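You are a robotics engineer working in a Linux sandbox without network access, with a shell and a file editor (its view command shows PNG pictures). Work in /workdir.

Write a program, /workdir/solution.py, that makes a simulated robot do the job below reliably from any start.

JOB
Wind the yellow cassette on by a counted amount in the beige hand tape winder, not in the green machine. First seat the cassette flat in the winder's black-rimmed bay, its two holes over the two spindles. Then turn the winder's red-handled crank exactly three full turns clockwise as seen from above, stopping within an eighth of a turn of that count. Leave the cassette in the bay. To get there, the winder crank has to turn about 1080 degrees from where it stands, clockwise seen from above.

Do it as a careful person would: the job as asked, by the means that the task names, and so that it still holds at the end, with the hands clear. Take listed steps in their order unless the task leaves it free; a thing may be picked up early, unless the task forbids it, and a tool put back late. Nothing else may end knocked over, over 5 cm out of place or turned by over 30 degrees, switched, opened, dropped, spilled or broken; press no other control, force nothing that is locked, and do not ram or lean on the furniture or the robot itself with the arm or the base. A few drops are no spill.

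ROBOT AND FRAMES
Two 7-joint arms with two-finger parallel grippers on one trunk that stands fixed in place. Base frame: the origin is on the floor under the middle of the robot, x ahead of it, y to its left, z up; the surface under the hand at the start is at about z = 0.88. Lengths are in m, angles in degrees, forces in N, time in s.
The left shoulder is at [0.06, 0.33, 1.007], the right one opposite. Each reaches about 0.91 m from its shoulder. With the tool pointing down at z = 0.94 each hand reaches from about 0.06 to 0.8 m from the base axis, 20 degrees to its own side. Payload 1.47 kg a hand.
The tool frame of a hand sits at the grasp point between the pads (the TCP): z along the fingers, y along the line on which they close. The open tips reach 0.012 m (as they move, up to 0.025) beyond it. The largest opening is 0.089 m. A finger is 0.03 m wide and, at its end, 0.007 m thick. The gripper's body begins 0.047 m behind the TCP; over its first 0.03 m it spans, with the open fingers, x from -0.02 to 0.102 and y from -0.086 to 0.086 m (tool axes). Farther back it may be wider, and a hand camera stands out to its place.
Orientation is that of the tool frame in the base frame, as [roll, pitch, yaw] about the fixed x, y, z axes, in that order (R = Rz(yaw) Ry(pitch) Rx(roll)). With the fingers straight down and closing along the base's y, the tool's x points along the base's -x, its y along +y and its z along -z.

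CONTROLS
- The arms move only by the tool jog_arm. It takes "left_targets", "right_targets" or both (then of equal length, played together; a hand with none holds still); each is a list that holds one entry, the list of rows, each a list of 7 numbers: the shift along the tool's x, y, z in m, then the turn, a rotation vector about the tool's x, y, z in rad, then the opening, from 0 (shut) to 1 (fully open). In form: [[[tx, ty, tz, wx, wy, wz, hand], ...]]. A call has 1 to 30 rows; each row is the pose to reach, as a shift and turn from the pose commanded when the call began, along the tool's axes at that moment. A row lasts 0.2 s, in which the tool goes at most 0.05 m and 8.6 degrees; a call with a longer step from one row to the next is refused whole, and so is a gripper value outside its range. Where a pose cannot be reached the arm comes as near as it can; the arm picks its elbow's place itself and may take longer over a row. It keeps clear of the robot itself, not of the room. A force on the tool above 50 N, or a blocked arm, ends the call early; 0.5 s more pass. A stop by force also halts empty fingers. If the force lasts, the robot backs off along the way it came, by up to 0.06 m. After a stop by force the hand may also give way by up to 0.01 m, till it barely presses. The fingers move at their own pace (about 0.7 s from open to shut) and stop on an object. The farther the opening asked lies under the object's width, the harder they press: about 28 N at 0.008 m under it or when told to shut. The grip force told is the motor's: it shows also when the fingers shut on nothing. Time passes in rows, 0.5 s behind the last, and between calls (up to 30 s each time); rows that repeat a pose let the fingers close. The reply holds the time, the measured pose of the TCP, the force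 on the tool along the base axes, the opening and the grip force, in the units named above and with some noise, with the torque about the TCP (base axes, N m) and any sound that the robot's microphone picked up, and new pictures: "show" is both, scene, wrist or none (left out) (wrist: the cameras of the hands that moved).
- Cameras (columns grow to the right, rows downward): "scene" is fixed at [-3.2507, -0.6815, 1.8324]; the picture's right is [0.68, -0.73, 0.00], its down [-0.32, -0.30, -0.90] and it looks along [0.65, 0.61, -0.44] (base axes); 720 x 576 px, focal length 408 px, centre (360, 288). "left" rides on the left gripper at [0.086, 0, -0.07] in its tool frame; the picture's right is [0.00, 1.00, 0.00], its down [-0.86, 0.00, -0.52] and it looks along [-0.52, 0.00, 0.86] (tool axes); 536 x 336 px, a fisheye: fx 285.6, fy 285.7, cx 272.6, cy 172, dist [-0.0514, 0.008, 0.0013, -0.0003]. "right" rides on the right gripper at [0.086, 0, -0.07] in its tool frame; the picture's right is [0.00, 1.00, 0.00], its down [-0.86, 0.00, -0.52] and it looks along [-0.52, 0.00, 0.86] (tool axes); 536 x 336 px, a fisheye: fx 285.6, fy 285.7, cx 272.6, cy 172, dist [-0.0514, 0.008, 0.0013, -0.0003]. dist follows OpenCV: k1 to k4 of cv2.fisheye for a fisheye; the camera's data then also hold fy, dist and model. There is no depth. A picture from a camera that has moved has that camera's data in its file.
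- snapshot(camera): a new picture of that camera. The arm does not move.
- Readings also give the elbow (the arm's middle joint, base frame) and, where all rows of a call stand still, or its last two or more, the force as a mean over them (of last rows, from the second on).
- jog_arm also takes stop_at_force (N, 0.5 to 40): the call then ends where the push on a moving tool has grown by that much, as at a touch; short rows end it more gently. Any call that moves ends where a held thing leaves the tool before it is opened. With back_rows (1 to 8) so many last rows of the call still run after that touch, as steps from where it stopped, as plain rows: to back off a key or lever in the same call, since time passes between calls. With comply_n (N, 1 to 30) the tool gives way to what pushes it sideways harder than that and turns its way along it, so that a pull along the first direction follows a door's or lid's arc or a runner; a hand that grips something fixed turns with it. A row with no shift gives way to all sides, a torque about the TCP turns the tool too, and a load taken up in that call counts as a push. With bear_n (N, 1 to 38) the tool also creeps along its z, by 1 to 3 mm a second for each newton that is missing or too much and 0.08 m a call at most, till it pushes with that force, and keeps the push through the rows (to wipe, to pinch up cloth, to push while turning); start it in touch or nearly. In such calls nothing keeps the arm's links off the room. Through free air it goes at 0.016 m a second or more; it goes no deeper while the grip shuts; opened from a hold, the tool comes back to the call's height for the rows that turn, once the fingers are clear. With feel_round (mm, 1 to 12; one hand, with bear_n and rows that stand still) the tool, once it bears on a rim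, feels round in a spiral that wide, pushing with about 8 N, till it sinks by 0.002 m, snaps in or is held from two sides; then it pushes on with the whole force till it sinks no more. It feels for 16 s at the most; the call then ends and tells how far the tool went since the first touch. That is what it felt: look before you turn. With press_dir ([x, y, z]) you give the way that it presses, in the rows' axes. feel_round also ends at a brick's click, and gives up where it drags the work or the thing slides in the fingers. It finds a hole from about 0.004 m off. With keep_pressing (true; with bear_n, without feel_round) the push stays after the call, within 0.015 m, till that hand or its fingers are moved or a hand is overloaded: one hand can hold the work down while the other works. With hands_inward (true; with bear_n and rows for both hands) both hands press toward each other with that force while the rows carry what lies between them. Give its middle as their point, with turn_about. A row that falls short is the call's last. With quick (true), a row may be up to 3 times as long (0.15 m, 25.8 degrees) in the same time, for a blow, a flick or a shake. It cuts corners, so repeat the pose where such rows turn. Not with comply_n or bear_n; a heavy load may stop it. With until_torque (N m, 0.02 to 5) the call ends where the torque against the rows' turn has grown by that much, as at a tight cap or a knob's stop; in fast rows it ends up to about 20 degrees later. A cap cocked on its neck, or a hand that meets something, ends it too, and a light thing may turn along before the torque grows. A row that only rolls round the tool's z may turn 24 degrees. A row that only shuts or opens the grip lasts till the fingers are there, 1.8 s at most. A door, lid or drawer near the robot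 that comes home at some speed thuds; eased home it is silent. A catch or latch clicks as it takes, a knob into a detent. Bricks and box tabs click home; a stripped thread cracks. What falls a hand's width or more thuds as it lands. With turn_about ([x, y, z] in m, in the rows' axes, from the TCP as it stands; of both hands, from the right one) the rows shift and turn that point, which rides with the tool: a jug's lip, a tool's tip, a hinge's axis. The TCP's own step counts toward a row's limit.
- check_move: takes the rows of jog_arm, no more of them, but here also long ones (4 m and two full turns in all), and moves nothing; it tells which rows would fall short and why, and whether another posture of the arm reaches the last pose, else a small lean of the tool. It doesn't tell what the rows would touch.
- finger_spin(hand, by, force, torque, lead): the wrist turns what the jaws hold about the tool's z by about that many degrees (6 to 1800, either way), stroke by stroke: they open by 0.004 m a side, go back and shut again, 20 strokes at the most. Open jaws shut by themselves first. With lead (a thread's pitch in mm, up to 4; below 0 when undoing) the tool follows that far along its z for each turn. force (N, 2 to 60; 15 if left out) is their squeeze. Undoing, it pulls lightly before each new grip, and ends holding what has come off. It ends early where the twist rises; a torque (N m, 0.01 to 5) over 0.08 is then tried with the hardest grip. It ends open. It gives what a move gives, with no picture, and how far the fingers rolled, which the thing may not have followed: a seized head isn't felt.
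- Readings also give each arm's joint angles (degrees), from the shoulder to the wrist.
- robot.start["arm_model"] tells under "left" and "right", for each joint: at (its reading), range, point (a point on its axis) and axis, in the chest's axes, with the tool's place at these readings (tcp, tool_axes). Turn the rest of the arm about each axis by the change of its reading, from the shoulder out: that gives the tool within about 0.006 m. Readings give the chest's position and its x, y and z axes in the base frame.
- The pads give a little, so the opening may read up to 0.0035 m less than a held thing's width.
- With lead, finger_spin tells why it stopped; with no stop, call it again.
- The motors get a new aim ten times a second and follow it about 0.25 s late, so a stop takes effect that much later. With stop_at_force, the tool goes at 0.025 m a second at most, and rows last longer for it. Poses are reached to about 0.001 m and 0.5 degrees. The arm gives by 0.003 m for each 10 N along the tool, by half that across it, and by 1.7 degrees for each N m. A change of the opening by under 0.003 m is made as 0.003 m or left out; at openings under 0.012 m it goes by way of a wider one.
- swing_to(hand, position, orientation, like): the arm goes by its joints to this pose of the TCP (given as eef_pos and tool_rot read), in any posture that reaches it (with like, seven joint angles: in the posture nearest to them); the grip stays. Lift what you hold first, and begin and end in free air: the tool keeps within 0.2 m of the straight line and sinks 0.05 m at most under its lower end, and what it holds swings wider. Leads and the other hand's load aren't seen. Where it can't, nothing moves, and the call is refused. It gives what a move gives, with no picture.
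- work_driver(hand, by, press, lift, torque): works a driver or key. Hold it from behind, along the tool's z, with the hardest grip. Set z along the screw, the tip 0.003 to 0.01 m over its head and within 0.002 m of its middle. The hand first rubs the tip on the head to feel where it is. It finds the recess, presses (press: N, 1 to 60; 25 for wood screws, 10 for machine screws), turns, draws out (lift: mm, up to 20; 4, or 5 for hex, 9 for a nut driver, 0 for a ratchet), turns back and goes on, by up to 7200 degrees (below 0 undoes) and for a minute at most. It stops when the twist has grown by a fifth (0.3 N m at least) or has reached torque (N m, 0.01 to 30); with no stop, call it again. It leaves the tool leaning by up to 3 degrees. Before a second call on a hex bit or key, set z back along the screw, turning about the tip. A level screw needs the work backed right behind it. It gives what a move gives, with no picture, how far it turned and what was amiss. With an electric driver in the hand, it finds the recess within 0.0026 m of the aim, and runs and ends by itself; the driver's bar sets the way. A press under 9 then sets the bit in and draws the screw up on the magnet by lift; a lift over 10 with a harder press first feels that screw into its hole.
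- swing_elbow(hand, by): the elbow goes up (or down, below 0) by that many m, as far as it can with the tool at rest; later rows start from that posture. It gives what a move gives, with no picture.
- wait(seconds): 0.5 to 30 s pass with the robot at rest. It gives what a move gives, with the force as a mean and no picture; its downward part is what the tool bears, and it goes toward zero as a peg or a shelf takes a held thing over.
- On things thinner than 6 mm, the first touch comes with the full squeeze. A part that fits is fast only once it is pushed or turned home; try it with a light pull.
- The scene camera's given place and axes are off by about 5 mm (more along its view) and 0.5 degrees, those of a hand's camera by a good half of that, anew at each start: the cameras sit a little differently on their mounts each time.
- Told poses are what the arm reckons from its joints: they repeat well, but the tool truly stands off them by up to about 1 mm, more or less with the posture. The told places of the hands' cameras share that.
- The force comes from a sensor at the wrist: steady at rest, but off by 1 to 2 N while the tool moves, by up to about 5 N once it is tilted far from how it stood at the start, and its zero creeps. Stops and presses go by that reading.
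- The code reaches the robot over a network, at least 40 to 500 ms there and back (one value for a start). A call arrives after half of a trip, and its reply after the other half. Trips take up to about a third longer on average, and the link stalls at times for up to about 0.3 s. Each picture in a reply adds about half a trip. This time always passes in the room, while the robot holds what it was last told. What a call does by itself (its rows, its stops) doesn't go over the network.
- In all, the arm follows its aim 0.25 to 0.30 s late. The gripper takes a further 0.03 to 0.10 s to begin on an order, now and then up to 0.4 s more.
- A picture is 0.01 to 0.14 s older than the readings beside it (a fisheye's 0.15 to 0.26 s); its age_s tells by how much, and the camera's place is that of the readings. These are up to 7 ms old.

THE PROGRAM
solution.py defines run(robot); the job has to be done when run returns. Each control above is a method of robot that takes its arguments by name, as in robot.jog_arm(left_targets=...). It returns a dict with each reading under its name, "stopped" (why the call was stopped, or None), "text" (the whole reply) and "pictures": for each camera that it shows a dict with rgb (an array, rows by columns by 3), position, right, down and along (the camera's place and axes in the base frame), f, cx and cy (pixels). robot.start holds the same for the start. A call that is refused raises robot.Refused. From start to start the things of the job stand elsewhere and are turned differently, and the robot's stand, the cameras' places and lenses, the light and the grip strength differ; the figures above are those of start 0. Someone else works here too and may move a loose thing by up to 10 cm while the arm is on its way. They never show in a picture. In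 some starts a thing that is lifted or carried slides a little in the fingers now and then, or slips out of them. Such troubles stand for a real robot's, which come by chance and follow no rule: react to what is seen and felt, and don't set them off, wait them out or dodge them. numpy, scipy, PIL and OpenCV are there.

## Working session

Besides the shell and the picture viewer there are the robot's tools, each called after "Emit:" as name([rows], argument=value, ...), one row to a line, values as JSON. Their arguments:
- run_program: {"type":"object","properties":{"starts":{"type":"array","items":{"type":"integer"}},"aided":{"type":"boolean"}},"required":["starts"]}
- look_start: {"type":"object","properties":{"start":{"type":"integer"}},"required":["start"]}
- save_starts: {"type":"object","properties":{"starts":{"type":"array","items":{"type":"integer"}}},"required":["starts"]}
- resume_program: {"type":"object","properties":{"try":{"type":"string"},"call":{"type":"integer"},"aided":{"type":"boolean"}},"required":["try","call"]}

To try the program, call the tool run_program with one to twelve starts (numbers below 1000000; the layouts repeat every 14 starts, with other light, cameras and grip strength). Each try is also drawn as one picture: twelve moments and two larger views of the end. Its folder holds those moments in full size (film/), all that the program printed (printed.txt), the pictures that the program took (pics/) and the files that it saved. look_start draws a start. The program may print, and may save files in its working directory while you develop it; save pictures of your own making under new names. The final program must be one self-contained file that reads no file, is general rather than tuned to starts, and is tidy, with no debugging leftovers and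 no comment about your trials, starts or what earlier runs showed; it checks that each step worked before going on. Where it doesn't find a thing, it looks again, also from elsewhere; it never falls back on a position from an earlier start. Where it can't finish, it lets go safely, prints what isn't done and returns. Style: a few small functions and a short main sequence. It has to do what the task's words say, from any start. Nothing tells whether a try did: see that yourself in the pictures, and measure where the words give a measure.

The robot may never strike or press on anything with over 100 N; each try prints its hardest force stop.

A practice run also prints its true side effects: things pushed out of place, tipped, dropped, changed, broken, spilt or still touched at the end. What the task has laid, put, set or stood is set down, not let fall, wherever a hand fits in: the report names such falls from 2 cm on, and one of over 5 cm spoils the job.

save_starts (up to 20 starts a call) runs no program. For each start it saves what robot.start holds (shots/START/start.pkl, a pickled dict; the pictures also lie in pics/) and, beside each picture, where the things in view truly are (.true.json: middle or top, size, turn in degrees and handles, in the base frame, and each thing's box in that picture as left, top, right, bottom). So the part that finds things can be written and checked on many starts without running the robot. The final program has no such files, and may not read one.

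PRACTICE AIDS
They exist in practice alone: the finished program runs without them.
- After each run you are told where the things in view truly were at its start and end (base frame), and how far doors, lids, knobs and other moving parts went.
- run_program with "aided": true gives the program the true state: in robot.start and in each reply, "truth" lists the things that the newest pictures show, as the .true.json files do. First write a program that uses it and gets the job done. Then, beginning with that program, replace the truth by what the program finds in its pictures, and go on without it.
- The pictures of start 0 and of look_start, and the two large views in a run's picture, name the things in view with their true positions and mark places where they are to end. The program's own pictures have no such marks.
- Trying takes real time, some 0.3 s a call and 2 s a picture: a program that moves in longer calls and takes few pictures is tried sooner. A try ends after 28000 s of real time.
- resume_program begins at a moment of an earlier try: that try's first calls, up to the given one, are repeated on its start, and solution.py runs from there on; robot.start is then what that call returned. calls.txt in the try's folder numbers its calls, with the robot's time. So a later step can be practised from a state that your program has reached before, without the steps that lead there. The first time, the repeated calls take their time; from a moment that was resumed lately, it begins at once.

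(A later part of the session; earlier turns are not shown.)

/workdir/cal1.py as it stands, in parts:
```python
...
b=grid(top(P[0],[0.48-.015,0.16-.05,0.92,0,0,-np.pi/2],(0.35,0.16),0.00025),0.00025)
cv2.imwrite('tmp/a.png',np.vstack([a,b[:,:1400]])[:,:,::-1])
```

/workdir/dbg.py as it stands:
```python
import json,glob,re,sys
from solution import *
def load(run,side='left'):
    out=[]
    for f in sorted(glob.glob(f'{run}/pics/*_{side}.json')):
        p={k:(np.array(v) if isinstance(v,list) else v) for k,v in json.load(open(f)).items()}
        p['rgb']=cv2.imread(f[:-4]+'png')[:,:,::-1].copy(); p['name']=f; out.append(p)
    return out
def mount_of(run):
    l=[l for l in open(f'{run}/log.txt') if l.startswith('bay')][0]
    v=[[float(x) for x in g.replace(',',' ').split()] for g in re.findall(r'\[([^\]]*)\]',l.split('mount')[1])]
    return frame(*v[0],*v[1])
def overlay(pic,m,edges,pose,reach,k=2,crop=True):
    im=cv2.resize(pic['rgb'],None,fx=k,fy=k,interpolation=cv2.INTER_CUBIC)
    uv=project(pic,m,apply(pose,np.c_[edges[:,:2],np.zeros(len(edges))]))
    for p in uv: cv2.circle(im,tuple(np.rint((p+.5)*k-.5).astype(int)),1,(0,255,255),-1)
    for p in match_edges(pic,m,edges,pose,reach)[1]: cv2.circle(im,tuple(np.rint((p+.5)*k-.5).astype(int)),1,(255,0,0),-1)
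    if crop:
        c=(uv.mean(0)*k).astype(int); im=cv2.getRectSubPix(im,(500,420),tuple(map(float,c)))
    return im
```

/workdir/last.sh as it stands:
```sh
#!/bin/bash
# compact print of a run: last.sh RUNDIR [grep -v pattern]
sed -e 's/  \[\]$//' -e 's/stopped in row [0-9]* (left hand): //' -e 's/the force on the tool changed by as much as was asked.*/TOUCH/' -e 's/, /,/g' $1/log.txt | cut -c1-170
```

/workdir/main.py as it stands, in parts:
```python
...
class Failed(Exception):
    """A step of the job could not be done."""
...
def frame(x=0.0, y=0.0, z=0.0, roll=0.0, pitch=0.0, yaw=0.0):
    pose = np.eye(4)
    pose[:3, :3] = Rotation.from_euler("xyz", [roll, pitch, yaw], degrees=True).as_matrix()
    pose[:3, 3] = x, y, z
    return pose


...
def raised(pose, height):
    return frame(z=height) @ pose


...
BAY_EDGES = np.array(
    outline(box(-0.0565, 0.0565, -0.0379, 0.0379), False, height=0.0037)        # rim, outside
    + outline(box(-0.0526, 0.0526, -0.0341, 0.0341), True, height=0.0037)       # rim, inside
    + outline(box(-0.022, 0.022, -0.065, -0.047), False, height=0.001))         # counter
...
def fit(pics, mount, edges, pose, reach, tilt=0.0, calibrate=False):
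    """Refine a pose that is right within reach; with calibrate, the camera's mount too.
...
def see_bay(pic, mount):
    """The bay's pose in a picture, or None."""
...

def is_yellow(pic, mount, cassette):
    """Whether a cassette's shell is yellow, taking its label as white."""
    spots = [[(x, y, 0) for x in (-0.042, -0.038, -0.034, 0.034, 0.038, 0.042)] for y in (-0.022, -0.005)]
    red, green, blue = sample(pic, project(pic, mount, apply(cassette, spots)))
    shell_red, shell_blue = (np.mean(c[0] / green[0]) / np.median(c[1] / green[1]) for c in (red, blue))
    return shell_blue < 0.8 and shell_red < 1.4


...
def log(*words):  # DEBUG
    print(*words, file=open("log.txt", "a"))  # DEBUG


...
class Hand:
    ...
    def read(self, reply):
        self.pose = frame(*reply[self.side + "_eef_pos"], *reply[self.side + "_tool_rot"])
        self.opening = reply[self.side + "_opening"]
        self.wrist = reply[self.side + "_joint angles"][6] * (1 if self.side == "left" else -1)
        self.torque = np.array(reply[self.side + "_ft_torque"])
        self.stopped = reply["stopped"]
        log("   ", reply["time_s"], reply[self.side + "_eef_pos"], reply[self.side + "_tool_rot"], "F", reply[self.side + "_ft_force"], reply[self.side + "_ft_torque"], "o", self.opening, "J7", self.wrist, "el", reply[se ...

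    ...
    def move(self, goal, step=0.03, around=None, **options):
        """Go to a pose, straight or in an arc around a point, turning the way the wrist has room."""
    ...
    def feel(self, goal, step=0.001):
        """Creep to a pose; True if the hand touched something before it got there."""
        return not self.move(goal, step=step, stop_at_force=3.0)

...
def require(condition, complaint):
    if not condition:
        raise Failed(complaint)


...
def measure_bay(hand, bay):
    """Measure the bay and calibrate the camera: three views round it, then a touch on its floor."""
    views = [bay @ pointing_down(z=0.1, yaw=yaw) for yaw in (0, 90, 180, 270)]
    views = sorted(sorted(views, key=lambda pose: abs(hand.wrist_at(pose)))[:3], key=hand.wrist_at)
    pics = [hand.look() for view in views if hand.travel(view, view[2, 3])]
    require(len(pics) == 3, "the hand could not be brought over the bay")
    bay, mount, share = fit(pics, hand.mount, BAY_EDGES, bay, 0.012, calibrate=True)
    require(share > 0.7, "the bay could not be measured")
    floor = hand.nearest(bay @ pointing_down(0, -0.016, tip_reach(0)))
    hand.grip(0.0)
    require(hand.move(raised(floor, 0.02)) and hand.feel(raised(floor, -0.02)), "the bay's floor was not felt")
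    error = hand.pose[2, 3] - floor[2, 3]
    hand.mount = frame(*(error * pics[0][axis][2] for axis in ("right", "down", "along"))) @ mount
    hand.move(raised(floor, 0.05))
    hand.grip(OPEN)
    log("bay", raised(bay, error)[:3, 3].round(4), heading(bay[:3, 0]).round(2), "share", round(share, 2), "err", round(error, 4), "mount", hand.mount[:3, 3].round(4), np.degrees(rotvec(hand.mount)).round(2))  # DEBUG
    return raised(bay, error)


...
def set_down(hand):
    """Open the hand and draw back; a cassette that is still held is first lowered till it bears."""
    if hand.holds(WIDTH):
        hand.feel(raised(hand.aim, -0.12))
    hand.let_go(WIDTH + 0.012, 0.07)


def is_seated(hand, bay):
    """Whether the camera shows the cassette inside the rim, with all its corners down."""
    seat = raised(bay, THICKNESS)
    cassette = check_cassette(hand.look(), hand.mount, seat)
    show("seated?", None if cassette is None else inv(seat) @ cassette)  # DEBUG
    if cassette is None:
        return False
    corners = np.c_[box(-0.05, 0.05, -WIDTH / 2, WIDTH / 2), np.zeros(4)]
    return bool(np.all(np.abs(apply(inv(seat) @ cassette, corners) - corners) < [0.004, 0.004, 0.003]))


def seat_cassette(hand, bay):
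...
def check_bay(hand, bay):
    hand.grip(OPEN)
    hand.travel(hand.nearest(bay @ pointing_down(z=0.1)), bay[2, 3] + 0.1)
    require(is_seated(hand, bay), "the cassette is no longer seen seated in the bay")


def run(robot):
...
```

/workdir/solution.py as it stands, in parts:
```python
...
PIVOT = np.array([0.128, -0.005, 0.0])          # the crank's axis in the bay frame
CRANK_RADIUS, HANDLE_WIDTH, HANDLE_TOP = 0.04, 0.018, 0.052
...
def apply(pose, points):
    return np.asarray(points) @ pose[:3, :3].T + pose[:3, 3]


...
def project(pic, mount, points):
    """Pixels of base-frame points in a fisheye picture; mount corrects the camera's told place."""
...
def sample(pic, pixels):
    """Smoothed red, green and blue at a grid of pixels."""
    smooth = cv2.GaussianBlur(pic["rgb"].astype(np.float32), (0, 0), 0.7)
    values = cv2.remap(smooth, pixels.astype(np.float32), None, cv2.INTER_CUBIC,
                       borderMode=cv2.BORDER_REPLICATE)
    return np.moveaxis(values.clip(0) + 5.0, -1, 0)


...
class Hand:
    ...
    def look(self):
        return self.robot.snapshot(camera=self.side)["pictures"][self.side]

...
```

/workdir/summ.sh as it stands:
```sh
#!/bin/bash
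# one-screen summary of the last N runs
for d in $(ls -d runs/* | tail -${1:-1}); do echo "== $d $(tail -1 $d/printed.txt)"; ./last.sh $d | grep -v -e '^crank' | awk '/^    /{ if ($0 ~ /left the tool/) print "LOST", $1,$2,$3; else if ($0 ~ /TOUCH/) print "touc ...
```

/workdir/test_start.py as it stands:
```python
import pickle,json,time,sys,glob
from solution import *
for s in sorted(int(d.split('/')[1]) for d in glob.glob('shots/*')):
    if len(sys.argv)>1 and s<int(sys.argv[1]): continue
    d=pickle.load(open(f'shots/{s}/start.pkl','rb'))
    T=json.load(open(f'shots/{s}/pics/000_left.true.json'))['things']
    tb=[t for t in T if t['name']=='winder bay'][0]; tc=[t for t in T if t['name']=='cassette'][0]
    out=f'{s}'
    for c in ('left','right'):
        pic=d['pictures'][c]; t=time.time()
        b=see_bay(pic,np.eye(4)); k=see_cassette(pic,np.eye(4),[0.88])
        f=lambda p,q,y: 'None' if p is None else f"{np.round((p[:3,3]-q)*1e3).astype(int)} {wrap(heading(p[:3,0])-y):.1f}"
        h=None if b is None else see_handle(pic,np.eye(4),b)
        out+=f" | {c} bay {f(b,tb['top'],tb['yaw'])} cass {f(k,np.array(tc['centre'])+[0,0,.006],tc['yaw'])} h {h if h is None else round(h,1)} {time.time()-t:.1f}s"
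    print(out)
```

```bash
cd /workdir && ./summ.sh 8 | sed -e 's/\],\[[^]]*\];/];/g' -e 's/touch \([0-9.]*\) \[[^]]*\]/touch/g' | cut -c1-900; for d in runs/026*; do ./last.sh $d | awk '/^    /{ for(i=1;i<=NF;i++){ if($i=="J7"){j=$(i+1); if(j<0)j=-j; if(j>m)m=j}; if($i=="el"){e=$(i+1); if(!n||e<n)n=e} } } /^crank/{c=c" "int($2)} END{print m,n,c}'; done
```

```text
== runs/026_start10 Done: the cassette is seated and wound on by three turns.
touch;bay [0.4808 0.161  0.9194] -89.92 share 1.0 err -0.0035;found None;found None;found None;found [363.0,333.3,897.9];close None;found [365.9,346.8,890.7];close [365.8,346.9,892.1];close [365.9,347.1,891.6];held [0.0,-0.4,13.2];touch;down [0.2,0.2,0.9];touch;seated? [0.3,0.1,0.5];seated? [0.5,0.3,0.5];
== runs/026_start11 Done: the cassette is seated and wound on by three turns.
touch;bay [0.4797 0.1599 0.9202] -89.85 share 0.99 err -0.0131;found [234.1,138.4,890.3];close [234.3,139.6,892.6];close [234.1,139.1,892.2];held [-0.2,1.1,12.9];touch;down [-0.2,0.1,1.0];touch;seated? [-0.0,0.4,0.7];seated? [-0.0,0.4,0.8];
== runs/026_start13 Done: the cassette is seated and wound on by three turns.
touch;bay [0.4803 0.2094 0.92  ] -90.15 share 0.99 err 0.0012;found [308.6,223.2,891.8];close [309.0,222.9,892.4];close None;found [272.1,275.2,891.4];close [272.1,274.7,892.3];close [272.0,274.8,891.9];held [-0.3,0.9,12.5];touch;down [-0.3,0.3,1.0];touch;seated? [0.3,0.9,0.3];seated? [0.2,0.7,0.4];
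== runs/026_start3 Done: the cassette is seated and wound on by three turns.
touch;bay [0.4792 0.1606 0.9195] -89.9 share 0.99 err -0.0028;found [293.5,238.5,891.5];close [295.0,239.1,892.4];close [294.7,238.6,891.5];held [0.9,-0.7,12.6];touch;down [0.3,0.1,1.1];touch;seated? [0.6,0.2,0.4];seated? [1.8,0.0,0.7];
== runs/026_start4 Done: the cassette is seated and wound on by three turns.
touch;bay [0.4802 0.1604 0.9197] -90.49 share 0.99 err 0.0035;found None;found None;found None;found [384.3,316.5,897.8];close None;found [381.6,327.5,891.9];close [381.5,328.0,892.1];close None;found [346.0,376.1,891.3];close [345.8,376.6,892.1];close [345.7,376.4,892.0];held [-1.4,-0.3,13.3];touch;down [-0.1,-0.1,0.5];touch;seated? [0.4,-0.4,0.6];seated? [0.2,-0.6,0.5];
== runs/026_start5 Done: the cassette is seated and wound on by three turns.
touch;bay [0.5296 0.1113 0.9195] -90.6 share 0.9 err 0.0013;found [354.9,202.8,888.6];close [354.1,201.4,892.2];close [354.4,200.6,891.9];LOST 56.5 [0.5212,0.1204,0.9692] [179.7,0.1,-98.2];seated? None;found [500.7,133.5,937.5];close [499.2,132.1,938.0];close [499.2,132.7,937.3];held [0.5,-1.1,12.5];touch;down [0.2,-0.1,1.8];touch;seated? [0.2,0.1,0.4];seated? [-1.1,2.7,0.6];
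== runs/026_start6 Done: the cassette is seated and wound on by three turns.
touch;bay [0.4805 0.1601 0.9196] -90.06 share 1.0 err -0.0;found [270.0,232.4,891.8];close [269.2,232.3,891.9];close [269.2,232.1,891.5];held [-0.5,-0.2,12.9];touch;down [-0.3,-0.5,1.0];touch;seated? [-0.7,-0.3,0.5];seated? [0.2,-0.5,0.5];
== runs/026_start9 Done: the cassette is seated and wound on by three turns.
touch;bay [0.5294 0.1605 0.9197] -90.28 share 1.0 err -0.0016;found [320.1,112.5,890.9];close [319.8,111.2,892.0];close [320.1,111.1,891.8];held [0.0,-1.4,13.4];touch;down [0.1,-0.3,0.7];touch;seated? [-0.0,0.4,0.5];seated? [1.7,0.5,0.8];
146.6 1.2391  0 -184 -367 -551 -735 -919 -1080
141.0 1.25  0 -183 -368 -551 -736 -919 -1081
146.4 1.166  0 -183 -367 -551 -734 -919 -1078
141.7 1.2329  0 -184 -369 -553 -738 -922 -1079
139.5 1.236  2 -181 -363 -547 -729 -914 -1074
140.6 1.1738  1 -183 -364 -549 -731 -918 -1074
141.0 1.1881  0 -184 -367 -551 -735 -920 -1079
141.0 1.252  0 -181 -365 -549 -733 -917 -1077
```

View /workdir/runs/026_start4/film.png

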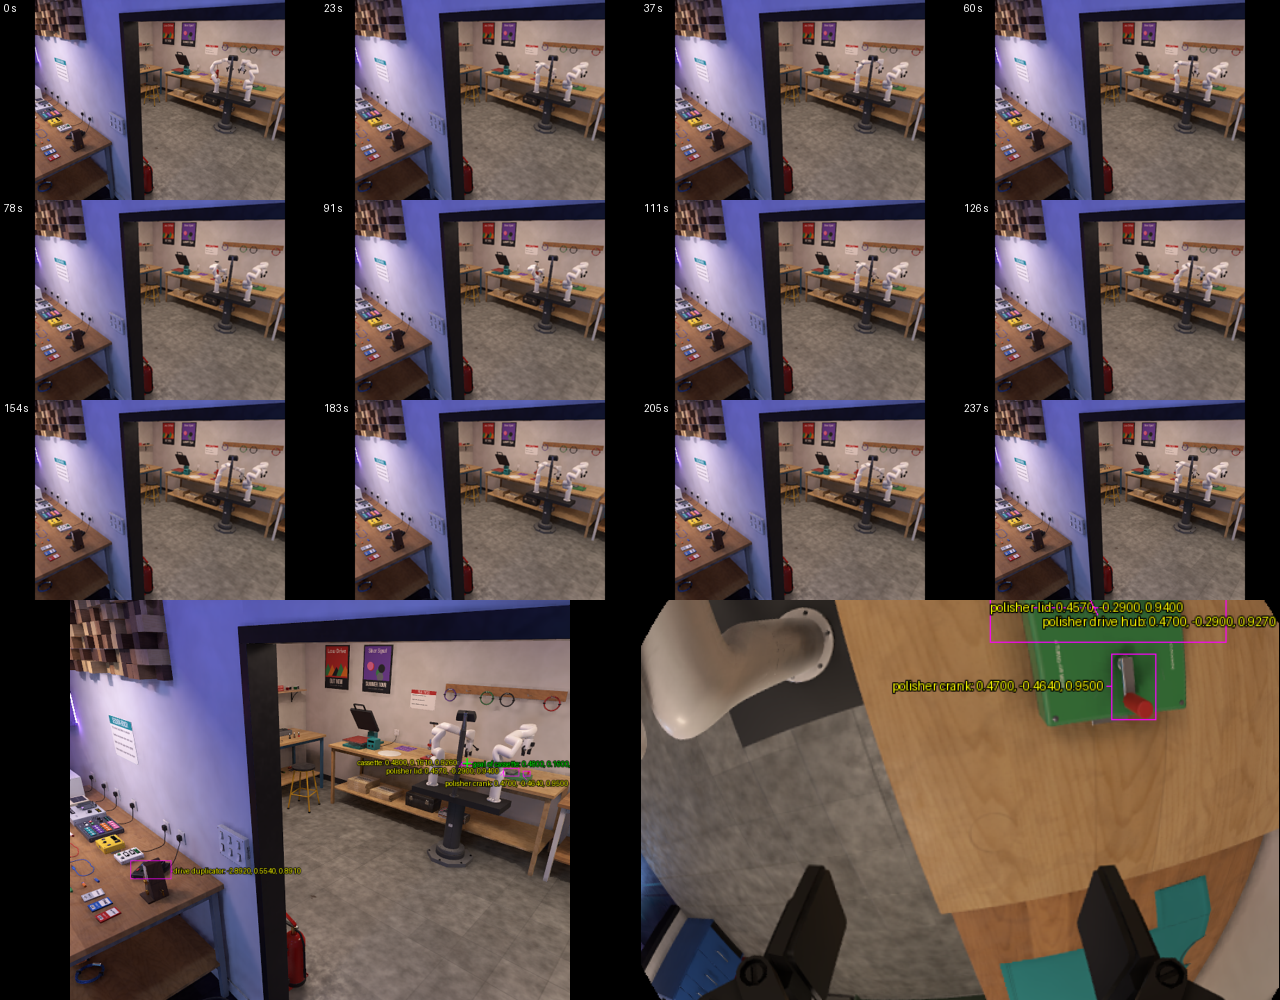

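```bash
cd /workdir && cat > t_cal.py <<'EOF'
import sys,glob,os
from dbg import *
from multiprocessing import Pool
cv2.setNumThreads(1)
def job(run):
    P=sorted(load(run),key=lambda p:int(os.path.basename(p['name']).split('_')[0]))
    l=[l for l in open(run+'/log.txt') if l.startswith('bay')][0]
    v=[float(x) for x in re.findall(r'\[([^\]]*)\]',l)[0].split()]
    true=frame(round(v[0],2),round(v[1],2),0.92,yaw=-90)
    g=see_bay(P[0],np.eye(4))
    if g is None: g=see_bay(load(run,'right')[0],np.eye(4))
    views=[p for p in P[1:7] if abs(p['position'][2]-1.09)<0.025][:3]
    out=f"{run[5:]} first guess {None if g is None else ((g-true)[:3,3]*1e3).round()} n{len(views)} "
    rng=np.random.default_rng(1)
    for d in (0.008,0.014,0.02):
        sh=[]
        for k in range(5):
            u=rng.normal(size=3); u*=d/norm(u)
            b,m,s=fit(views,np.eye(4),BAY_EDGES,frame(*u)@true@frame(yaw=rng.normal()),0.012,calibrate=True)
            sh.append(f"{s:.2f}"+('!' if norm((b-true)[:2,3])>0.002 else ''))
        out+=f"| {' '.join(sh)} "
    return out
if __name__=='__main__':
    with Pool() as P:
        for l in P.imap(job,sorted(glob.glob('runs/010*')+glob.glob('runs/026*'))): print(l)
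EOF
OMP_NUM_THREADS=1 OPENBLAS_NUM_THREADS=1 timeout 570 python3 t_cal.py
```

```text
010_start1 first guess [-3.  1.  0.] n3 | 0.96 0.96 0.96 0.96 0.96 | 0.96 0.96 0.96 0.96 0.96 | 0.41! 0.30! 0.96 0.62! 0.96 
010_start12 first guess [-0.  2.  1.] n3 | 1.00 1.00 1.00 1.00 1.00 | 1.00 1.00 1.00 1.00 1.00 | 0.41! 0.42! 1.00 1.00 1.00 
010_start2 first guess [ 1. -2. -4.] n3 | 1.00 1.00 1.00 1.00 1.00 | 1.00 1.00 1.00 1.00 1.00 | 0.40! 0.44! 1.00 1.00 1.00 
010_start7 first guess [-7. -4.  3.] n3 | 1.00 1.00 1.00 1.00 1.00 | 1.00 1.00 1.00 1.00 1.00 | 0.41! 0.52! 0.63! 0.55! 1.00 
010_start8 first guess [-2.  0. -1.] n3 | 0.93 0.93 0.93 0.93 0.93 | 0.92 0.93 0.93 0.93 0.93 | 0.41! 0.32! 0.53! 0.58! 0.93 
026_start10 first guess [-3. -0.  2.] n3 | 1.00 1.00 1.00 1.00 1.00 | 1.00 1.00 1.00 1.00 1.00 | 0.33! 0.19! 1.00 1.00 1.00 
026_start11 first guess [-1. -3.  6.] n3 | 1.00 0.99 0.99 0.99 0.99 | 0.99 0.99 0.99 0.99 0.99 | 0.99 0.99 0.63! 0.99 1.00 
026_start13 first guess [ 1. -3. -2.] n3 | 0.99 0.99 0.99 0.99 0.99 | 0.99 0.99 0.99 0.99 0.99 | 0.33! 0.41! 0.58! 0.99 0.99 
026_start3 first guess [-3. -1. -1.] n3 | 0.99 0.99 0.99 0.99 0.99 | 0.99 0.99 0.99 0.99 0.99 | 0.40! 0.44! 0.65! 0.26! 0.99 
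026_start4 first guess [-1. -2. -4.] n3 | 0.99 0.99 0.99 0.99 0.99 | 0.99 0.99 0.99 0.99 0.99 | 0.34! 0.38! 0.64! 0.38! 0.99 
026_start5 first guess [ 2. -4. -7.] n3 | 0.90 0.90 0.90 0.90 0.90 | 0.89 0.90 0.89 0.89 0.90 | 0.28! 0.42! 0.32! 0.35! 0.90 
026_start6 first guess [ 2.  0. -3.] n3 | 1.00 1.00 1.00 1.00 1.00 | 1.00 1.00 1.00 1.00 1.00 | 0.40! 0.45! 1.00 1.00 1.00 
026_start9 first guess [ 2. -1. -3.] n3 | 1.00 1.00 1.00 1.00 1.00 | 1.00 1.00 1.00 1.00 1.00 | 0.40! 0.44! 0.27! 1.00 0.42! 
```

```bash
cd /workdir && python3 - <<'EOF'
s=open('main.py').read()
def rep(a,b):
    global s
    assert s.count(a)==1,(a,s.count(a))
    s=s.replace(a,b)
rep('''def is_yellow(''','''def calibrate_on_bay(pics, rough):
    """The bay's pose and the camera's mount from several views of the bay."""
    for guess in chain([rough], (see_bay(pic, np.eye(4)) for pic in pics)):
        if guess is not None:
            bay, mount, share = fit(pics, np.eye(4), BAY_EDGES, guess, 0.012, calibrate=True)
            log("share", share)  # DEBUG
            if share > 0.72:
                return bay, mount
    raise Failed("the bay could not be measured")


def is_yellow(''')
rep('''    bay, mount, share = fit(pics, hand.mount, BAY_EDGES, bay, 0.012, calibrate=True)
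    require(share > 0.7, "the bay could not be measured")
''','''    bay, mount = calibrate_on_bay(pics, bay)
''')
rep('hand.move(raised(floor, 0.02)) and hand.feel(raised(floor, -0.02))','hand.move(raised(floor, 0.03)) and hand.feel(raised(floor, -0.03))')
rep('hand.move(raised(floor, 0.05))','hand.move(raised(hand.aim, 0.05))')
rep('"share", round(share, 2), ','')
rep('[0.004, 0.004, 0.003]','[0.007, 0.007, 0.003]')
open('main.py','w').write(s)
EOF
cp main.py solution.py
```

```text
(no output)
```

Emit:
save_starts(starts=[500,501,502,503,504,505,506,507,508,509,510,511,512,513,514,515,516,517,518,519])

```text
shots/500: start.pkl, pics/000_scene.true.json, pics/000_right.true.json, pics/000_left.true.json
shots/501: start.pkl, pics/000_scene.true.json, pics/000_right.true.json, pics/000_left.true.json
shots/502: start.pkl, pics/000_scene.true.json, pics/000_right.true.json, pics/000_left.true.json
shots/503: start.pkl, pics/000_scene.true.json, pics/000_right.true.json, pics/000_left.true.json
shots/504: start.pkl, pics/000_scene.true.json, pics/000_right.true.json, pics/000_left.true.json
shots/505: start.pkl, pics/000_scene.true.json, pics/000_right.true.json, pics/000_left.true.json
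shots/506: start.pkl, pics/000_scene.true.json, pics/000_right.true.json, pics/000_left.true.json
shots/507: start.pkl, pics/000_scene.true.json, pics/000_right.true.json, pics/000_left.true.json
shots/508: start.pkl, pics/000_scene.true.json, pics/000_right.true.json, pics/000_left.true.json
shots/509: start.pkl, pics/000_scene.true.json, pics/000_right.true.json, pics/000_left.true.json
shots/510: start.pkl, pics/000_scene.true.json, pics/000_right.true.json, pics/000_left.true.json
shots/511: start.pkl, pics/000_scene.true.json, pics/000_right.true.json, pics/000_left.true.json
shots/512: start.pkl, pics/000_scene.true.json, pics/000_right.true.json, pics/000_left.true.json
shots/513: start.pkl, pics/000_scene.true.json, pics/000_right.true.json, pics/000_left.true.json
shots/514: start.pkl, pics/000_scene.true.json, pics/000_right.true.json, pics/000_left.true.json
shots/515: start.pkl, pics/000_scene.true.json, pics/000_right.true.json, pics/000_left.true.json
shots/516: start.pkl, pics/000_scene.true.json, pics/000_right.true.json, pics/000_left.true.json
shots/517: start.pkl, pics/000_scene.true.json, pics/000_right.true.json, pics/000_left.true.json
shots/518: start.pkl, pics/000_scene.true.json, pics/000_right.true.json, pics/000_left.true.json
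shots/519: start.pkl, pics/000_scene.true.json, pics/000_right.true.json, pics/000_left.true.json
```

```bash
cd /workdir && OMP_NUM_THREADS=1 timeout 570 python3 test_start.py 500
```

```text
500 | left bay [ 0 -2 -4] 0.4 cass [-1 -3 -6] 0.9 h -2.0 3.0s | right bay [-3 -2  0] 0.0 cass [ -5 -11  10] 0.3 h -1.0 3.0s
501 | left bay [-5  0 -2] 0.0 cass None h -1.0 3.8s | right bay [ 3  0 -4] 0.1 cass [ 4  0 -5] -0.2 h -0.0 3.2s
502 | left bay [ 2 -1 -1] -0.1 cass [ 3 -2 -1] -0.5 h -2.5 2.9s | right bay [-1 -2  2] 0.0 cass [-1 -7  6] -1.2 h -0.5 3.3s
503 | left bay [ 0 -3  1] 0.8 cass [ 0 -4  3] 0.7 h -2.0 3.1s | right bay [ 5  0 -4] 0.0 cass None h 1.5 3.8s
504 | left bay [-2 -2  0] 0.0 cass None h -2.5 3.4s | right bay [ 0 -1  2] -0.0 cass [ 0 -2  3] 0.0 h 1.5 2.7s
505 | left bay [ 2 -1 -6] -0.4 cass None h -2.5 3.1s | right bay [ 1 -1  3] 0.0 cass None h 1.0 3.0s
506 | left bay [ 3 -3 -7] -0.2 cass [ 2 -3 -5] -0.2 h -3.0 2.7s | right bay [ 2  0 -3] 0.1 cass [ 0 -2 -1] 0.9 h -1.5 2.7s
507 | left bay [ 2  0 -4] -0.2 cass [ 1  1 -1] -0.4 h -3.0 2.8s | right bay [ 2 -1  4] -0.3 cass [3 0 3] -0.8 h -1.0 2.7s
508 | left bay [ 0 -1 -4] -0.0 cass [ 0 -1 -4] -0.2 h -1.0 2.7s | right bay [0 1 3] 0.0 cass [-1 -1  5] -0.1 h 0.5 2.8s
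509 | left bay [ 5 -7 -5] 0.1 cass [ 4 -6 -4] 0.4 h -2.5 3.0s | right bay [-1  2 -2] 0.1 cass [-2 -1  0] 0.8 h -1.5 2.9s
510 | left bay [-2  3 -1] 0.1 cass [-3  2  1] -0.2 h -1.5 3.0s | right bay [ 0 -3  2] -0.1 cass [ 0 -2  1] -0.4 h -0.0 2.9s
511 | left bay [-1 -2 -3] 0.0 cass [-2 -2 -1] -0.3 h None 3.0s | right bay [ 6 -2 -3] -0.4 cass [ 3 -4  0] -0.8 h 1.0 3.0s
512 | left bay [ 2 -4  0] -0.1 cass [ 1 -4  0] -0.3 h -3.0 3.0s | right bay [ 2 -3 -1] 0.5 cass [ 2 -4  1] -0.2 h -1.0 3.1s
513 | left bay [2 3 3] 0.3 cass [3 3 1] 0.4 h -8.5 3.0s | right bay [-2 -1  2] 0.3 cass [-3 -6  7] 0.1 h 1.5 3.0s
514 | left bay [-1 -2 -3] 0.1 cass [-2 -2 -3] 0.5 h -2.5 2.9s | right bay [-5  0  5] -0.1 cass [-5 -2  7] 0.3 h -0.5 2.9s
515 | left bay [ 0  1 -2] 0.5 cass None h -2.5 3.4s | right bay [-1  1  4] -0.0 cass [0 2 2] -0.4 h -0.0 3.0s
516 | left bay [ 1  1 -2] 0.1 cass [ 0  0 -1] -0.2 h -2.5 2.9s | right bay [2 2 3] 0.0 cass [2 0 2] -1.1 h -0.5 3.1s
517 | left bay [ 1 -1 -6] -0.1 cass [ 1  0 -6] -0.1 h -1.0 2.9s | right bay [ 2 -1 -3] -0.3 cass [ 1 -3  0] -0.5 h 0.5 2.9s
518 | left bay [ 0 -4  3] -0.3 cass None h -2.0 3.1s | right bay [ 5 -4  1] -0.1 cass None h -0.0 3.2s
519 | left bay [ 1 -3 -1] -0.2 cass None h -2.5 3.0s | right bay [ 2 -1  5] 0.2 cass None h 1.0 3.0s
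```

```bash
cd /workdir && python3 - <<'EOF'
import cv2,numpy as np,pickle,json
from solution import *
L=[(501,'left'),(503,'right'),(504,'left'),(505,'left'),(505,'right'),(515,'left'),(518,'left'),(518,'right'),(519,'left'),(519,'right'),(511,'left'),(513,'left')]
ims=[]
for s,c in L:
    im=cv2.imread(f'shots/{s}/pics/000_{c}.png'); cv2.putText(im,f'{s} {c}',(5,15),0,0.5,(255,0,255),1); ims.append(im)
cv2.imwrite('tmp/a.png',np.vstack([np.hstack(ims[i:i+3]) for i in range(0,12,3)]))
# colour margins of the handle against the winder top and the bench
for s in list(range(500,520)):
    d=pickle.load(open(f'shots/{s}/start.pkl','rb'))
    o=f'{s}'
    for c in ('left','right'):
        pic=d['pictures'][c]; bay=see_bay(pic,np.eye(4))
        a=np.radians(np.arange(360.0)); circle=PIVOT+CRANK_RADIUS*np.c_[np.cos(a),np.sin(a),0*a]
        ax=np.array([circle+[0,0,HANDLE_TOP-k] for k in (0.007,0.015,0.023)])
        r,g,_=sample(pic,project(pic,np.eye(4),apply(bay,ax))); q=(r/g).min(0)
        o+=f' {c[0]} peak {q.max():.1f} rest {q[60:300].max():.1f}'
    print(o,end=' |'+('\n' if s%2 else ''))
EOF
```

```text
500 l peak 3.5 rest 1.4 r peak 3.5 rest 1.4 |501 l peak 3.3 rest 1.3 r peak 3.3 rest 1.3 |
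502 l peak 3.3 rest 1.3 r peak 3.4 rest 1.3 |503 l peak 3.5 rest 1.4 r peak 3.5 rest 1.3 |
504 l peak 3.4 rest 1.4 r peak 3.4 rest 1.4 |505 l peak 3.4 rest 1.3 r peak 3.5 rest 1.3 |
506 l peak 3.5 rest 1.3 r peak 3.4 rest 1.3 |507 l peak 3.4 rest 1.4 r peak 3.5 rest 1.4 |
508 l peak 3.3 rest 1.3 r peak 3.4 rest 1.4 |509 l peak 3.4 rest 1.3 r peak 3.2 rest 1.3 |
510 l peak 3.4 rest 1.3 r peak 3.3 rest 1.3 |511 l peak 1.4 rest 1.4 r peak 3.5 rest 1.4 |
512 l peak 3.4 rest 1.3 r peak 3.3 rest 1.4 |513 l peak 3.7 rest 1.3 r peak 3.8 rest 1.4 |
514 l peak 3.2 rest 1.3 r peak 3.3 rest 1.3 |515 l peak 3.3 rest 1.3 r peak 3.4 rest 1.3 |
516 l peak 3.4 rest 1.3 r peak 3.5 rest 1.3 |517 l peak 3.7 rest 1.4 r peak 3.4 rest 1.4 |
518 l peak 3.3 rest 1.4 r peak 3.5 rest 1.4 |519 l peak 3.7 rest 1.4 r peak 3.4 rest 1.4 |
```

View /workdir/tmp/a.png

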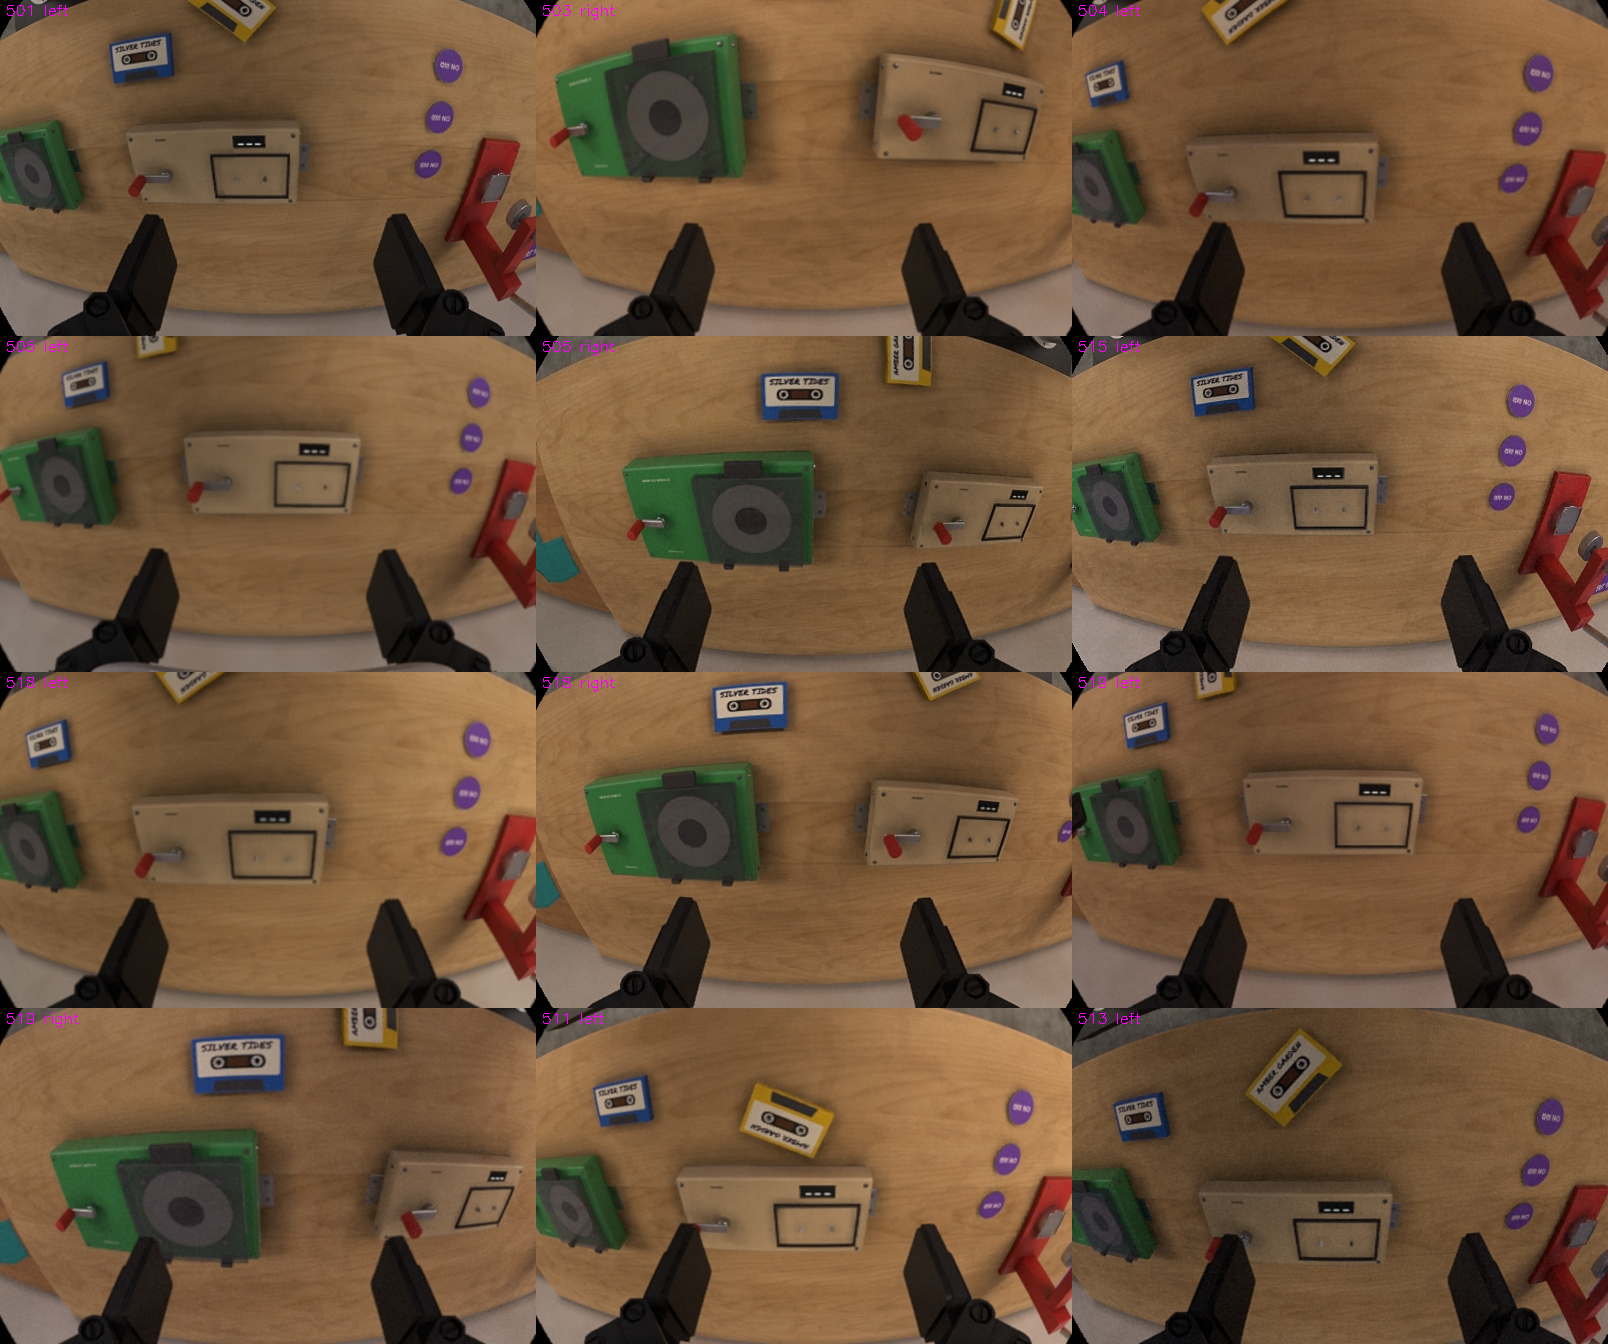

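```bash
cd /workdir && cat > strip.py <<'EOF'
import re
s=''.join(l for l in open('main.py') if '# DEBUG' not in l)
s=re.sub(r'\n{4,}','\n\n\n',s)
open('solution.py','w').write(s)
EOF
python3 strip.py && python3 -m pyflakes solution.py 2>/dev/null; awk 'length>120{print FILENAME": "FNR": "length}' solution.py; wc -l solution.py; sed -n '/^# -* the arm/,$p' solution.py
```

```text
578 solution.py
# ---------------------------------------------------------------- the arm


class Hand:
    """One arm with its gripper and camera."""

    def __init__(self, robot, side):
        self.robot, self.side = robot, side
        self.shoulder = np.array(robot.start["arm_model"][side]["point"][0])
        self.mount = np.eye(4)
        self.asked = OPEN
        self.read(robot.start)
        self.aim = self.pose

    def read(self, reply):
        self.pose = frame(*reply[self.side + "_eef_pos"], *reply[self.side + "_tool_rot"])
        self.opening = reply[self.side + "_opening"]
        self.wrist = reply[self.side + "_joint angles"][6] * (1 if self.side == "left" else -1)
        self.torque = np.array(reply[self.side + "_ft_torque"])
        self.stopped = reply["stopped"]

    def look(self):
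        return self.robot.snapshot(camera=self.side)["pictures"][self.side]

    def bearing(self, pose):
        return heading(pose[:3, 3] - self.shoulder)

    def wrist_at(self, pose):
        """The last joint's angle at a downward pose, with the elbow up."""
        return wrap(heading(pose[:3, 0]) - self.bearing(pose))

    def nearest(self, pose):
        """The downward pose or the same turned half round, whichever the wrist is nearer to."""
        return min((pose, pose @ frame(yaw=180)), key=lambda option: abs(self.wrist_at(option) - self.wrist))

    def follow(self, poses, **options):
        """Go through the poses, a row each; False if the arm was stopped or fell short."""
        for chunk in np.array_split(poses, (len(poses) + 22) // 23):
            rows = [np.r_[step[:3, 3], rotvec(step), self.asked / OPEN].tolist()
                    for step in inv(self.aim) @ chunk]
            self.read(self.robot.jog_arm(**{self.side + "_targets": [rows]}, **options))
            if self.stopped or norm(self.pose[:3, 3] - chunk[-1][:3, 3]) > 0.01:
                self.aim = self.pose
                return False
            self.aim = between(chunk[-1], self.pose, 0.2)       # keeps the reckoned aim from drifting
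        return True

    def move(self, goal, step=0.03, around=None, **options):
        """Go to a pose, straight or in an arc around a point, turning the way the wrist has room."""
        start = self.aim
        expected = self.wrist_at(goal) - self.wrist + self.bearing(goal) - self.bearing(start)
        turn = expected + wrap(heading(goal[:3, 0]) - heading(start[:3, 0]) - expected)
        lean = gap(frame(yaw=turn) @ start, goal)[1]
        length = gap(start, goal)[0] * (1 if around is None else 2)
        count = int(max(length / step, (abs(turn) + lean) / 7.5)) + 1
        poses = []
        for part in np.arange(1, count + 1) / count:
            pose = between(frame(yaw=part * turn) @ start, frame(yaw=(part - 1) * turn) @ goal, part)
            pose[:3, 3] = start[:3, 3] + part * (goal - start)[:3, 3]
            if around is not None:
                a, b = (complex(*(end[:2, 3] - around[:2])) for end in (start, goal))
                spiral = a * (b / a) ** part
                pose[:2, 3] = around[:2] + [spiral.real, spiral.imag]
            poses.append(pose)
        return self.follow(poses + [goal], **options)

    def travel(self, goal, height, around=None):
        """Go to a pose, crossing over at no less than this TCP height."""
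        up, over = (raised(pose, max(0.0, height - pose[2, 3])) for pose in (self.aim, goal))
        return ((up[2, 3] < self.aim[2, 3] + 0.005 or self.move(up)) and self.move(over, around=around)
                and (over[2, 3] <= goal[2, 3] or self.move(goal)))

    def feel(self, goal, step=0.001):
        """Creep to a pose; True if the hand touched something before it got there."""
        return not self.move(goal, step=step, stop_at_force=3.0)

    def press(self, force, way=(0.0, 0.0, 0.0)):
        """Bear on what the hand touches while it goes some way, then draw back; gives the torque felt."""
        unloaded, goal = self.torque, frame(*way) @ self.aim
        self.follow([between(self.aim, goal, part) for part in np.linspace(-0.5, 1, 15).clip(0)], bear_n=force)
        torque = self.torque - unloaded
        self.move(raised(self.aim, 0.04))
        self.aim = self.pose
        return torque

    def grip(self, opening):
        self.asked = opening
        self.follow([self.aim] * 2)

    def holds(self, width):
        return self.asked < width - 0.006 and -0.004 < self.opening - width < 0.003

    def let_go(self, opening, rise):
        self.grip(opening)
        self.move(raised(self.aim, rise))


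# ---------------------------------------------------------------- the job

def require(condition, complaint):
    if not condition:
        raise Failed(complaint)


def park(hand):
    """Take the idle arm out to its own side."""
    goal = pointing_down(0.3, 1.4 * hand.shoulder[1], max(hand.pose[2, 3], BENCH_Z + 0.3))
    goal = goal @ frame(yaw=-(hand.bearing(goal) + 0.8 * hand.wrist))
    require(hand.move(goal), "the idle arm could not be taken out of the way")


def overviews(hand):
    """Pictures of the bench: from above the hand's place, then from several others."""
    places = [pointing_down(x, y, BENCH_Z + 0.3, yaw) for x, y, yaw in
              ((0.35, 0.25, -90), (0.5, 0.15, 0), (0.35, 0.0, 90), (0.28, 0.05, -175), (0.35, -0.15, -90))]
    place = pointing_down(*hand.aim[:2, 3], BENCH_Z + 0.25, heading(hand.aim[:3, 0]))
    for place in [place] + sorted(places, key=lambda pose: abs(hand.wrist_at(pose) - hand.wrist)):
        if hand.travel(place, BENCH_Z + 0.16):
            yield hand.look()


def find_bay(hand, pictures):
    for pic in chain(pictures, overviews(hand)):
        bay = see_bay(pic, hand.mount)
        if bay is not None:
            return bay
    raise Failed("the winder's bay was not found")


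def measure_bay(hand, bay):
    """Measure the bay and calibrate the camera: three views round it, then a touch on its floor."""
    views = [bay @ pointing_down(z=0.1, yaw=yaw) for yaw in (0, 90, 180, 270)]
    views = sorted(sorted(views, key=lambda pose: abs(hand.wrist_at(pose)))[:3], key=hand.wrist_at)
    pics = [hand.look() for view in views if hand.travel(view, view[2, 3])]
    require(len(pics) == 3, "the hand could not be brought over the bay")
    bay, mount = calibrate_on_bay(pics, bay)
    floor = hand.nearest(bay @ pointing_down(0, -0.016, tip_reach(0)))
    hand.grip(0.0)
    require(hand.move(raised(floor, 0.03)) and hand.feel(raised(floor, -0.03)), "the bay's floor was not felt")
    error = hand.pose[2, 3] - floor[2, 3]
    hand.mount = frame(*(error * pics[0][axis][2] for axis in ("right", "down", "along"))) @ mount
    hand.move(raised(hand.aim, 0.05))
    hand.grip(OPEN)
    return raised(bay, error)


def find_cassette(hand, bay):
    for pic in overviews(hand):
        cassette = see_cassette(pic, hand.mount, (bay[2, 3] - WINDER_HEIGHT, bay[2, 3]))
        if cassette is not None:
            return cassette
    raise Failed("the yellow cassette was not found")


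def choose_grasp(hand, cassette, bay, shift):
    """The way round to grip that suits the wrist at both ends and keeps the camera off the crank."""
    def cost(grasp):
        pick_wrist, bay_wrist = hand.wrist_at(cassette @ grasp), hand.wrist_at(bay @ grasp)
        camera = apply(inv(bay) @ cassette @ grasp, [0.07, 0, 0])
        return (abs(pick_wrist - bay_wrist) + 100 * max(0, abs(pick_wrist) - WRIST_LIMIT, abs(bay_wrist) - WRIST_LIMIT)
                + 1e4 * max(0, 0.12 - norm((camera - PIVOT)[:2])))

    return min((pointing_down(shift, 0, tip_reach(WIDTH) - GRIP_DEPTH, yaw) for yaw in (0, 180)), key=cost)


def make_room(hand, cassette, distance):
    """After a touch: feel which side is blocked, and drag the cassette away from it by its top."""
    away = np.cross(hand.press(8.0), [0, 0, 1])
    top = pointing_down(*cassette[:3, 3] + [0, 0, tip_reach(0)], heading(hand.aim[:3, 0]))
    hand.grip(0.0)
    if hand.move(raised(top, hand.aim[2, 3] - top[2, 3])) and hand.feel(raised(top, -0.01), step=0.002):
        hand.press(5.0, distance * away / (norm(away) + 0.01))


def reach_down(hand, cassette, grasp, bay):
    """Lower the open hand to the grasp or to a touch, looking on the way; gives the cassette's pose, or None."""
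    hand.grip(WIDTH + 0.012)
    if not hand.travel(cassette @ raised(grasp, 0.09), bay[2, 3] + 0.09):
        return None
    for height, step in ((0.018, 0.005), (0.0, 0.001)):
        cassette = check_cassette(hand.look(), hand.mount, cassette)
        if cassette is None or hand.feel(cassette @ raised(grasp, height), step):
            break
    return cassette


def pick(hand, bay):
    """Find the cassette and grip it across its width; gives its pose in the tool's frame."""
    shift, shifts = 0.0, cycle((0.0, 0.025, -0.025))
    for _ in range(12):
        cassette = find_cassette(hand, bay)
        grasp = choose_grasp(hand, cassette, bay, shift)
        cassette = reach_down(hand, cassette, grasp, bay)
        if cassette is None:
            continue
        short = gap(hand.pose, cassette @ grasp)[0]
        if hand.stopped and short > 0.002:
            make_room(hand, cassette, min(0.012 + 0.75 * short, 0.036))
            shift = next(shifts)
            continue
        hand.grip(WIDTH - 0.009)
        if hand.holds(WIDTH):
            return inv(grasp)
        set_down(hand)
    raise Failed("the cassette could not be picked up")


def in_hand(hand, held):
    """The held cassette's pose in the tool's frame, as the camera now shows it."""
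    cassette = check_cassette(hand.look(), hand.mount, hand.pose @ held)
    return held if cassette is None else inv(hand.pose) @ cassette


def put_in(hand, held, bay):
    """Carry the held cassette round the crank and lower it into the bay till it bears."""
    seat = raised(bay, THICKNESS)
    above = raised(seat @ inv(held), 0.025)
    if not hand.travel(above, above[2, 3], around=apply(bay, PIVOT)):
        return
    for dx, dy in 0.0012 * np.array([(0, 0), (0, 1), (0, -1), (1, 0), (-1, 0)]):
        if not hand.holds(WIDTH):
            return
        held = in_hand(hand, held)
        goal = seat @ frame(dx, dy) @ inv(held)
        hand.move(raised(goal, 0.015))
        hand.feel(raised(goal, -0.003))
        if (hand.pose @ held)[2, 3] < seat[2, 3] + 0.004:
            return
        hand.move(raised(goal, 0.02))


def set_down(hand):
    """Open the hand and draw back; a cassette that is still held is first lowered till it bears."""
    if hand.holds(WIDTH):
        hand.feel(raised(hand.aim, -0.12))
    hand.let_go(WIDTH + 0.012, 0.07)


def is_seated(hand, bay):
    """Whether the camera shows the cassette inside the rim, with all its corners down."""
    seat = raised(bay, THICKNESS)
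    cassette = check_cassette(hand.look(), hand.mount, seat)
    if cassette is None:
        return False
    corners = np.c_[box(-0.05, 0.05, -WIDTH / 2, WIDTH / 2), np.zeros(4)]
    return bool(np.all(np.abs(apply(inv(seat) @ cassette, corners) - corners) < [0.007, 0.007, 0.003]))


def seat_cassette(hand, bay):
    for _ in range(8):
        put_in(hand, pick(hand, bay), bay)
        set_down(hand)
        if is_seated(hand, bay):
            return
    raise Failed("the cassette is not seated in the bay")


def handle_angle(hand, bay):
    for pic in chain([hand.look()], overviews(hand)):
        angle = see_handle(pic, hand.mount, bay)
        if angle is not None:
            return angle
    raise Failed("the crank's red handle was not found")


def wind(hand, bay):
    """Turn the crank in strokes: the wrist turns with the handle, and goes back open."""
    def on_handle(angle, flip):
        return bay @ frame(*PIVOT, yaw=angle) @ pointing_down(CRANK_RADIUS, 0, HANDLE_TOP + 0.004, flip)

    clear = bay[2, 3] + HANDLE_TOP + 0.04
    require(hand.travel(hand.nearest(bay @ pointing_down(*PIVOT[:2], 0.13)), clear),
            "the hand could not be brought over the crank")
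    angle = handle_angle(hand, bay)
    end = angle - WIND
    hand.grip(0.04)
    for _ in range(15):
        if angle - end < 5:
            break
        flip = max((0, 180), key=lambda yaw: wrap(hand.wrist_at(on_handle(angle, yaw)) + 180 - WRIST_LIMIT))
        stroke = min(angle - end, 185, hand.wrist_at(on_handle(angle, flip)) + WRIST_LIMIT - 15)
        require(hand.travel(on_handle(angle, flip), clear), "the hand could not be brought to the crank's handle")
        hand.grip(HANDLE_WIDTH - 0.008)
        if hand.holds(HANDLE_WIDTH):
            angles = np.linspace(angle, angle - stroke, int(stroke / 7.5) + 2)[1:]
            hand.follow([on_handle(a, flip) for a in angles], stop_at_force=40.0)
        hand.let_go(0.04, 0.036)
        angle += wrap(handle_angle(hand, bay) - angle + stroke / 2) - stroke / 2
    require(abs(angle - end) < TOLERANCE, f"the crank has turned {WIND + end - angle:.0f} of {WIND:.0f} degrees")


def check_bay(hand, bay):
    hand.grip(OPEN)
    hand.travel(hand.nearest(bay @ pointing_down(z=0.1)), bay[2, 3] + 0.1)
    require(is_seated(hand, bay), "the cassette is no longer seen seated in the bay")


def run(robot):
    hand = Hand(robot, "left")
    try:
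        park(Hand(robot, "right"))
        bay = measure_bay(hand, find_bay(hand, [robot.start["pictures"][side] for side in ("left", "right")]))
        seat_cassette(hand, bay)
        wind(hand, bay)
        check_bay(hand, bay)
        print("Done: the cassette is seated and wound on by three turns.")
    except (Failed, robot.Refused) as error:
        set_down(hand)
        print("Not done:", error)
```

```bash
cd /workdir && python3 - <<'EOF'
s=open('main.py').read()
def rep(a,b):
    global s
    assert s.count(a)==1,(a,s.count(a))
    s=s.replace(a,b)
rep('''        set_down(hand)
        print("Not done:", error)
''','''        print("Not done:", error)
    set_down(hand)
''')
rep('''def seat_cassette(hand, bay):
''','''def seat_cassette(hand, bay):
    """Pick and place the cassette until it is seen seated."""
''')
rep('''def check_bay(hand, bay):
''','''def check_bay(hand, bay):
    """Look once more that the cassette has stayed in the bay."""
''')
open('main.py','w').write(s)
t=open('strip.py').read().replace("open('solution.py','w')","s=s.replace('the arm\\n\\n\\n','the arm\\n\\n')\nopen('solution.py','w')")
open('strip.py','w').write(t)
EOF
python3 strip.py && python3 -c "import solution" && grep -n -i "debug\|log(\|show(\|open(" solution.py; md5sum solution.py
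```

```text
196:    plan = np.log(sample(pic, project(pic, mount, grid)) + 15.0)
df3700689d7b88a4897efbe46683f620  solution.py
```

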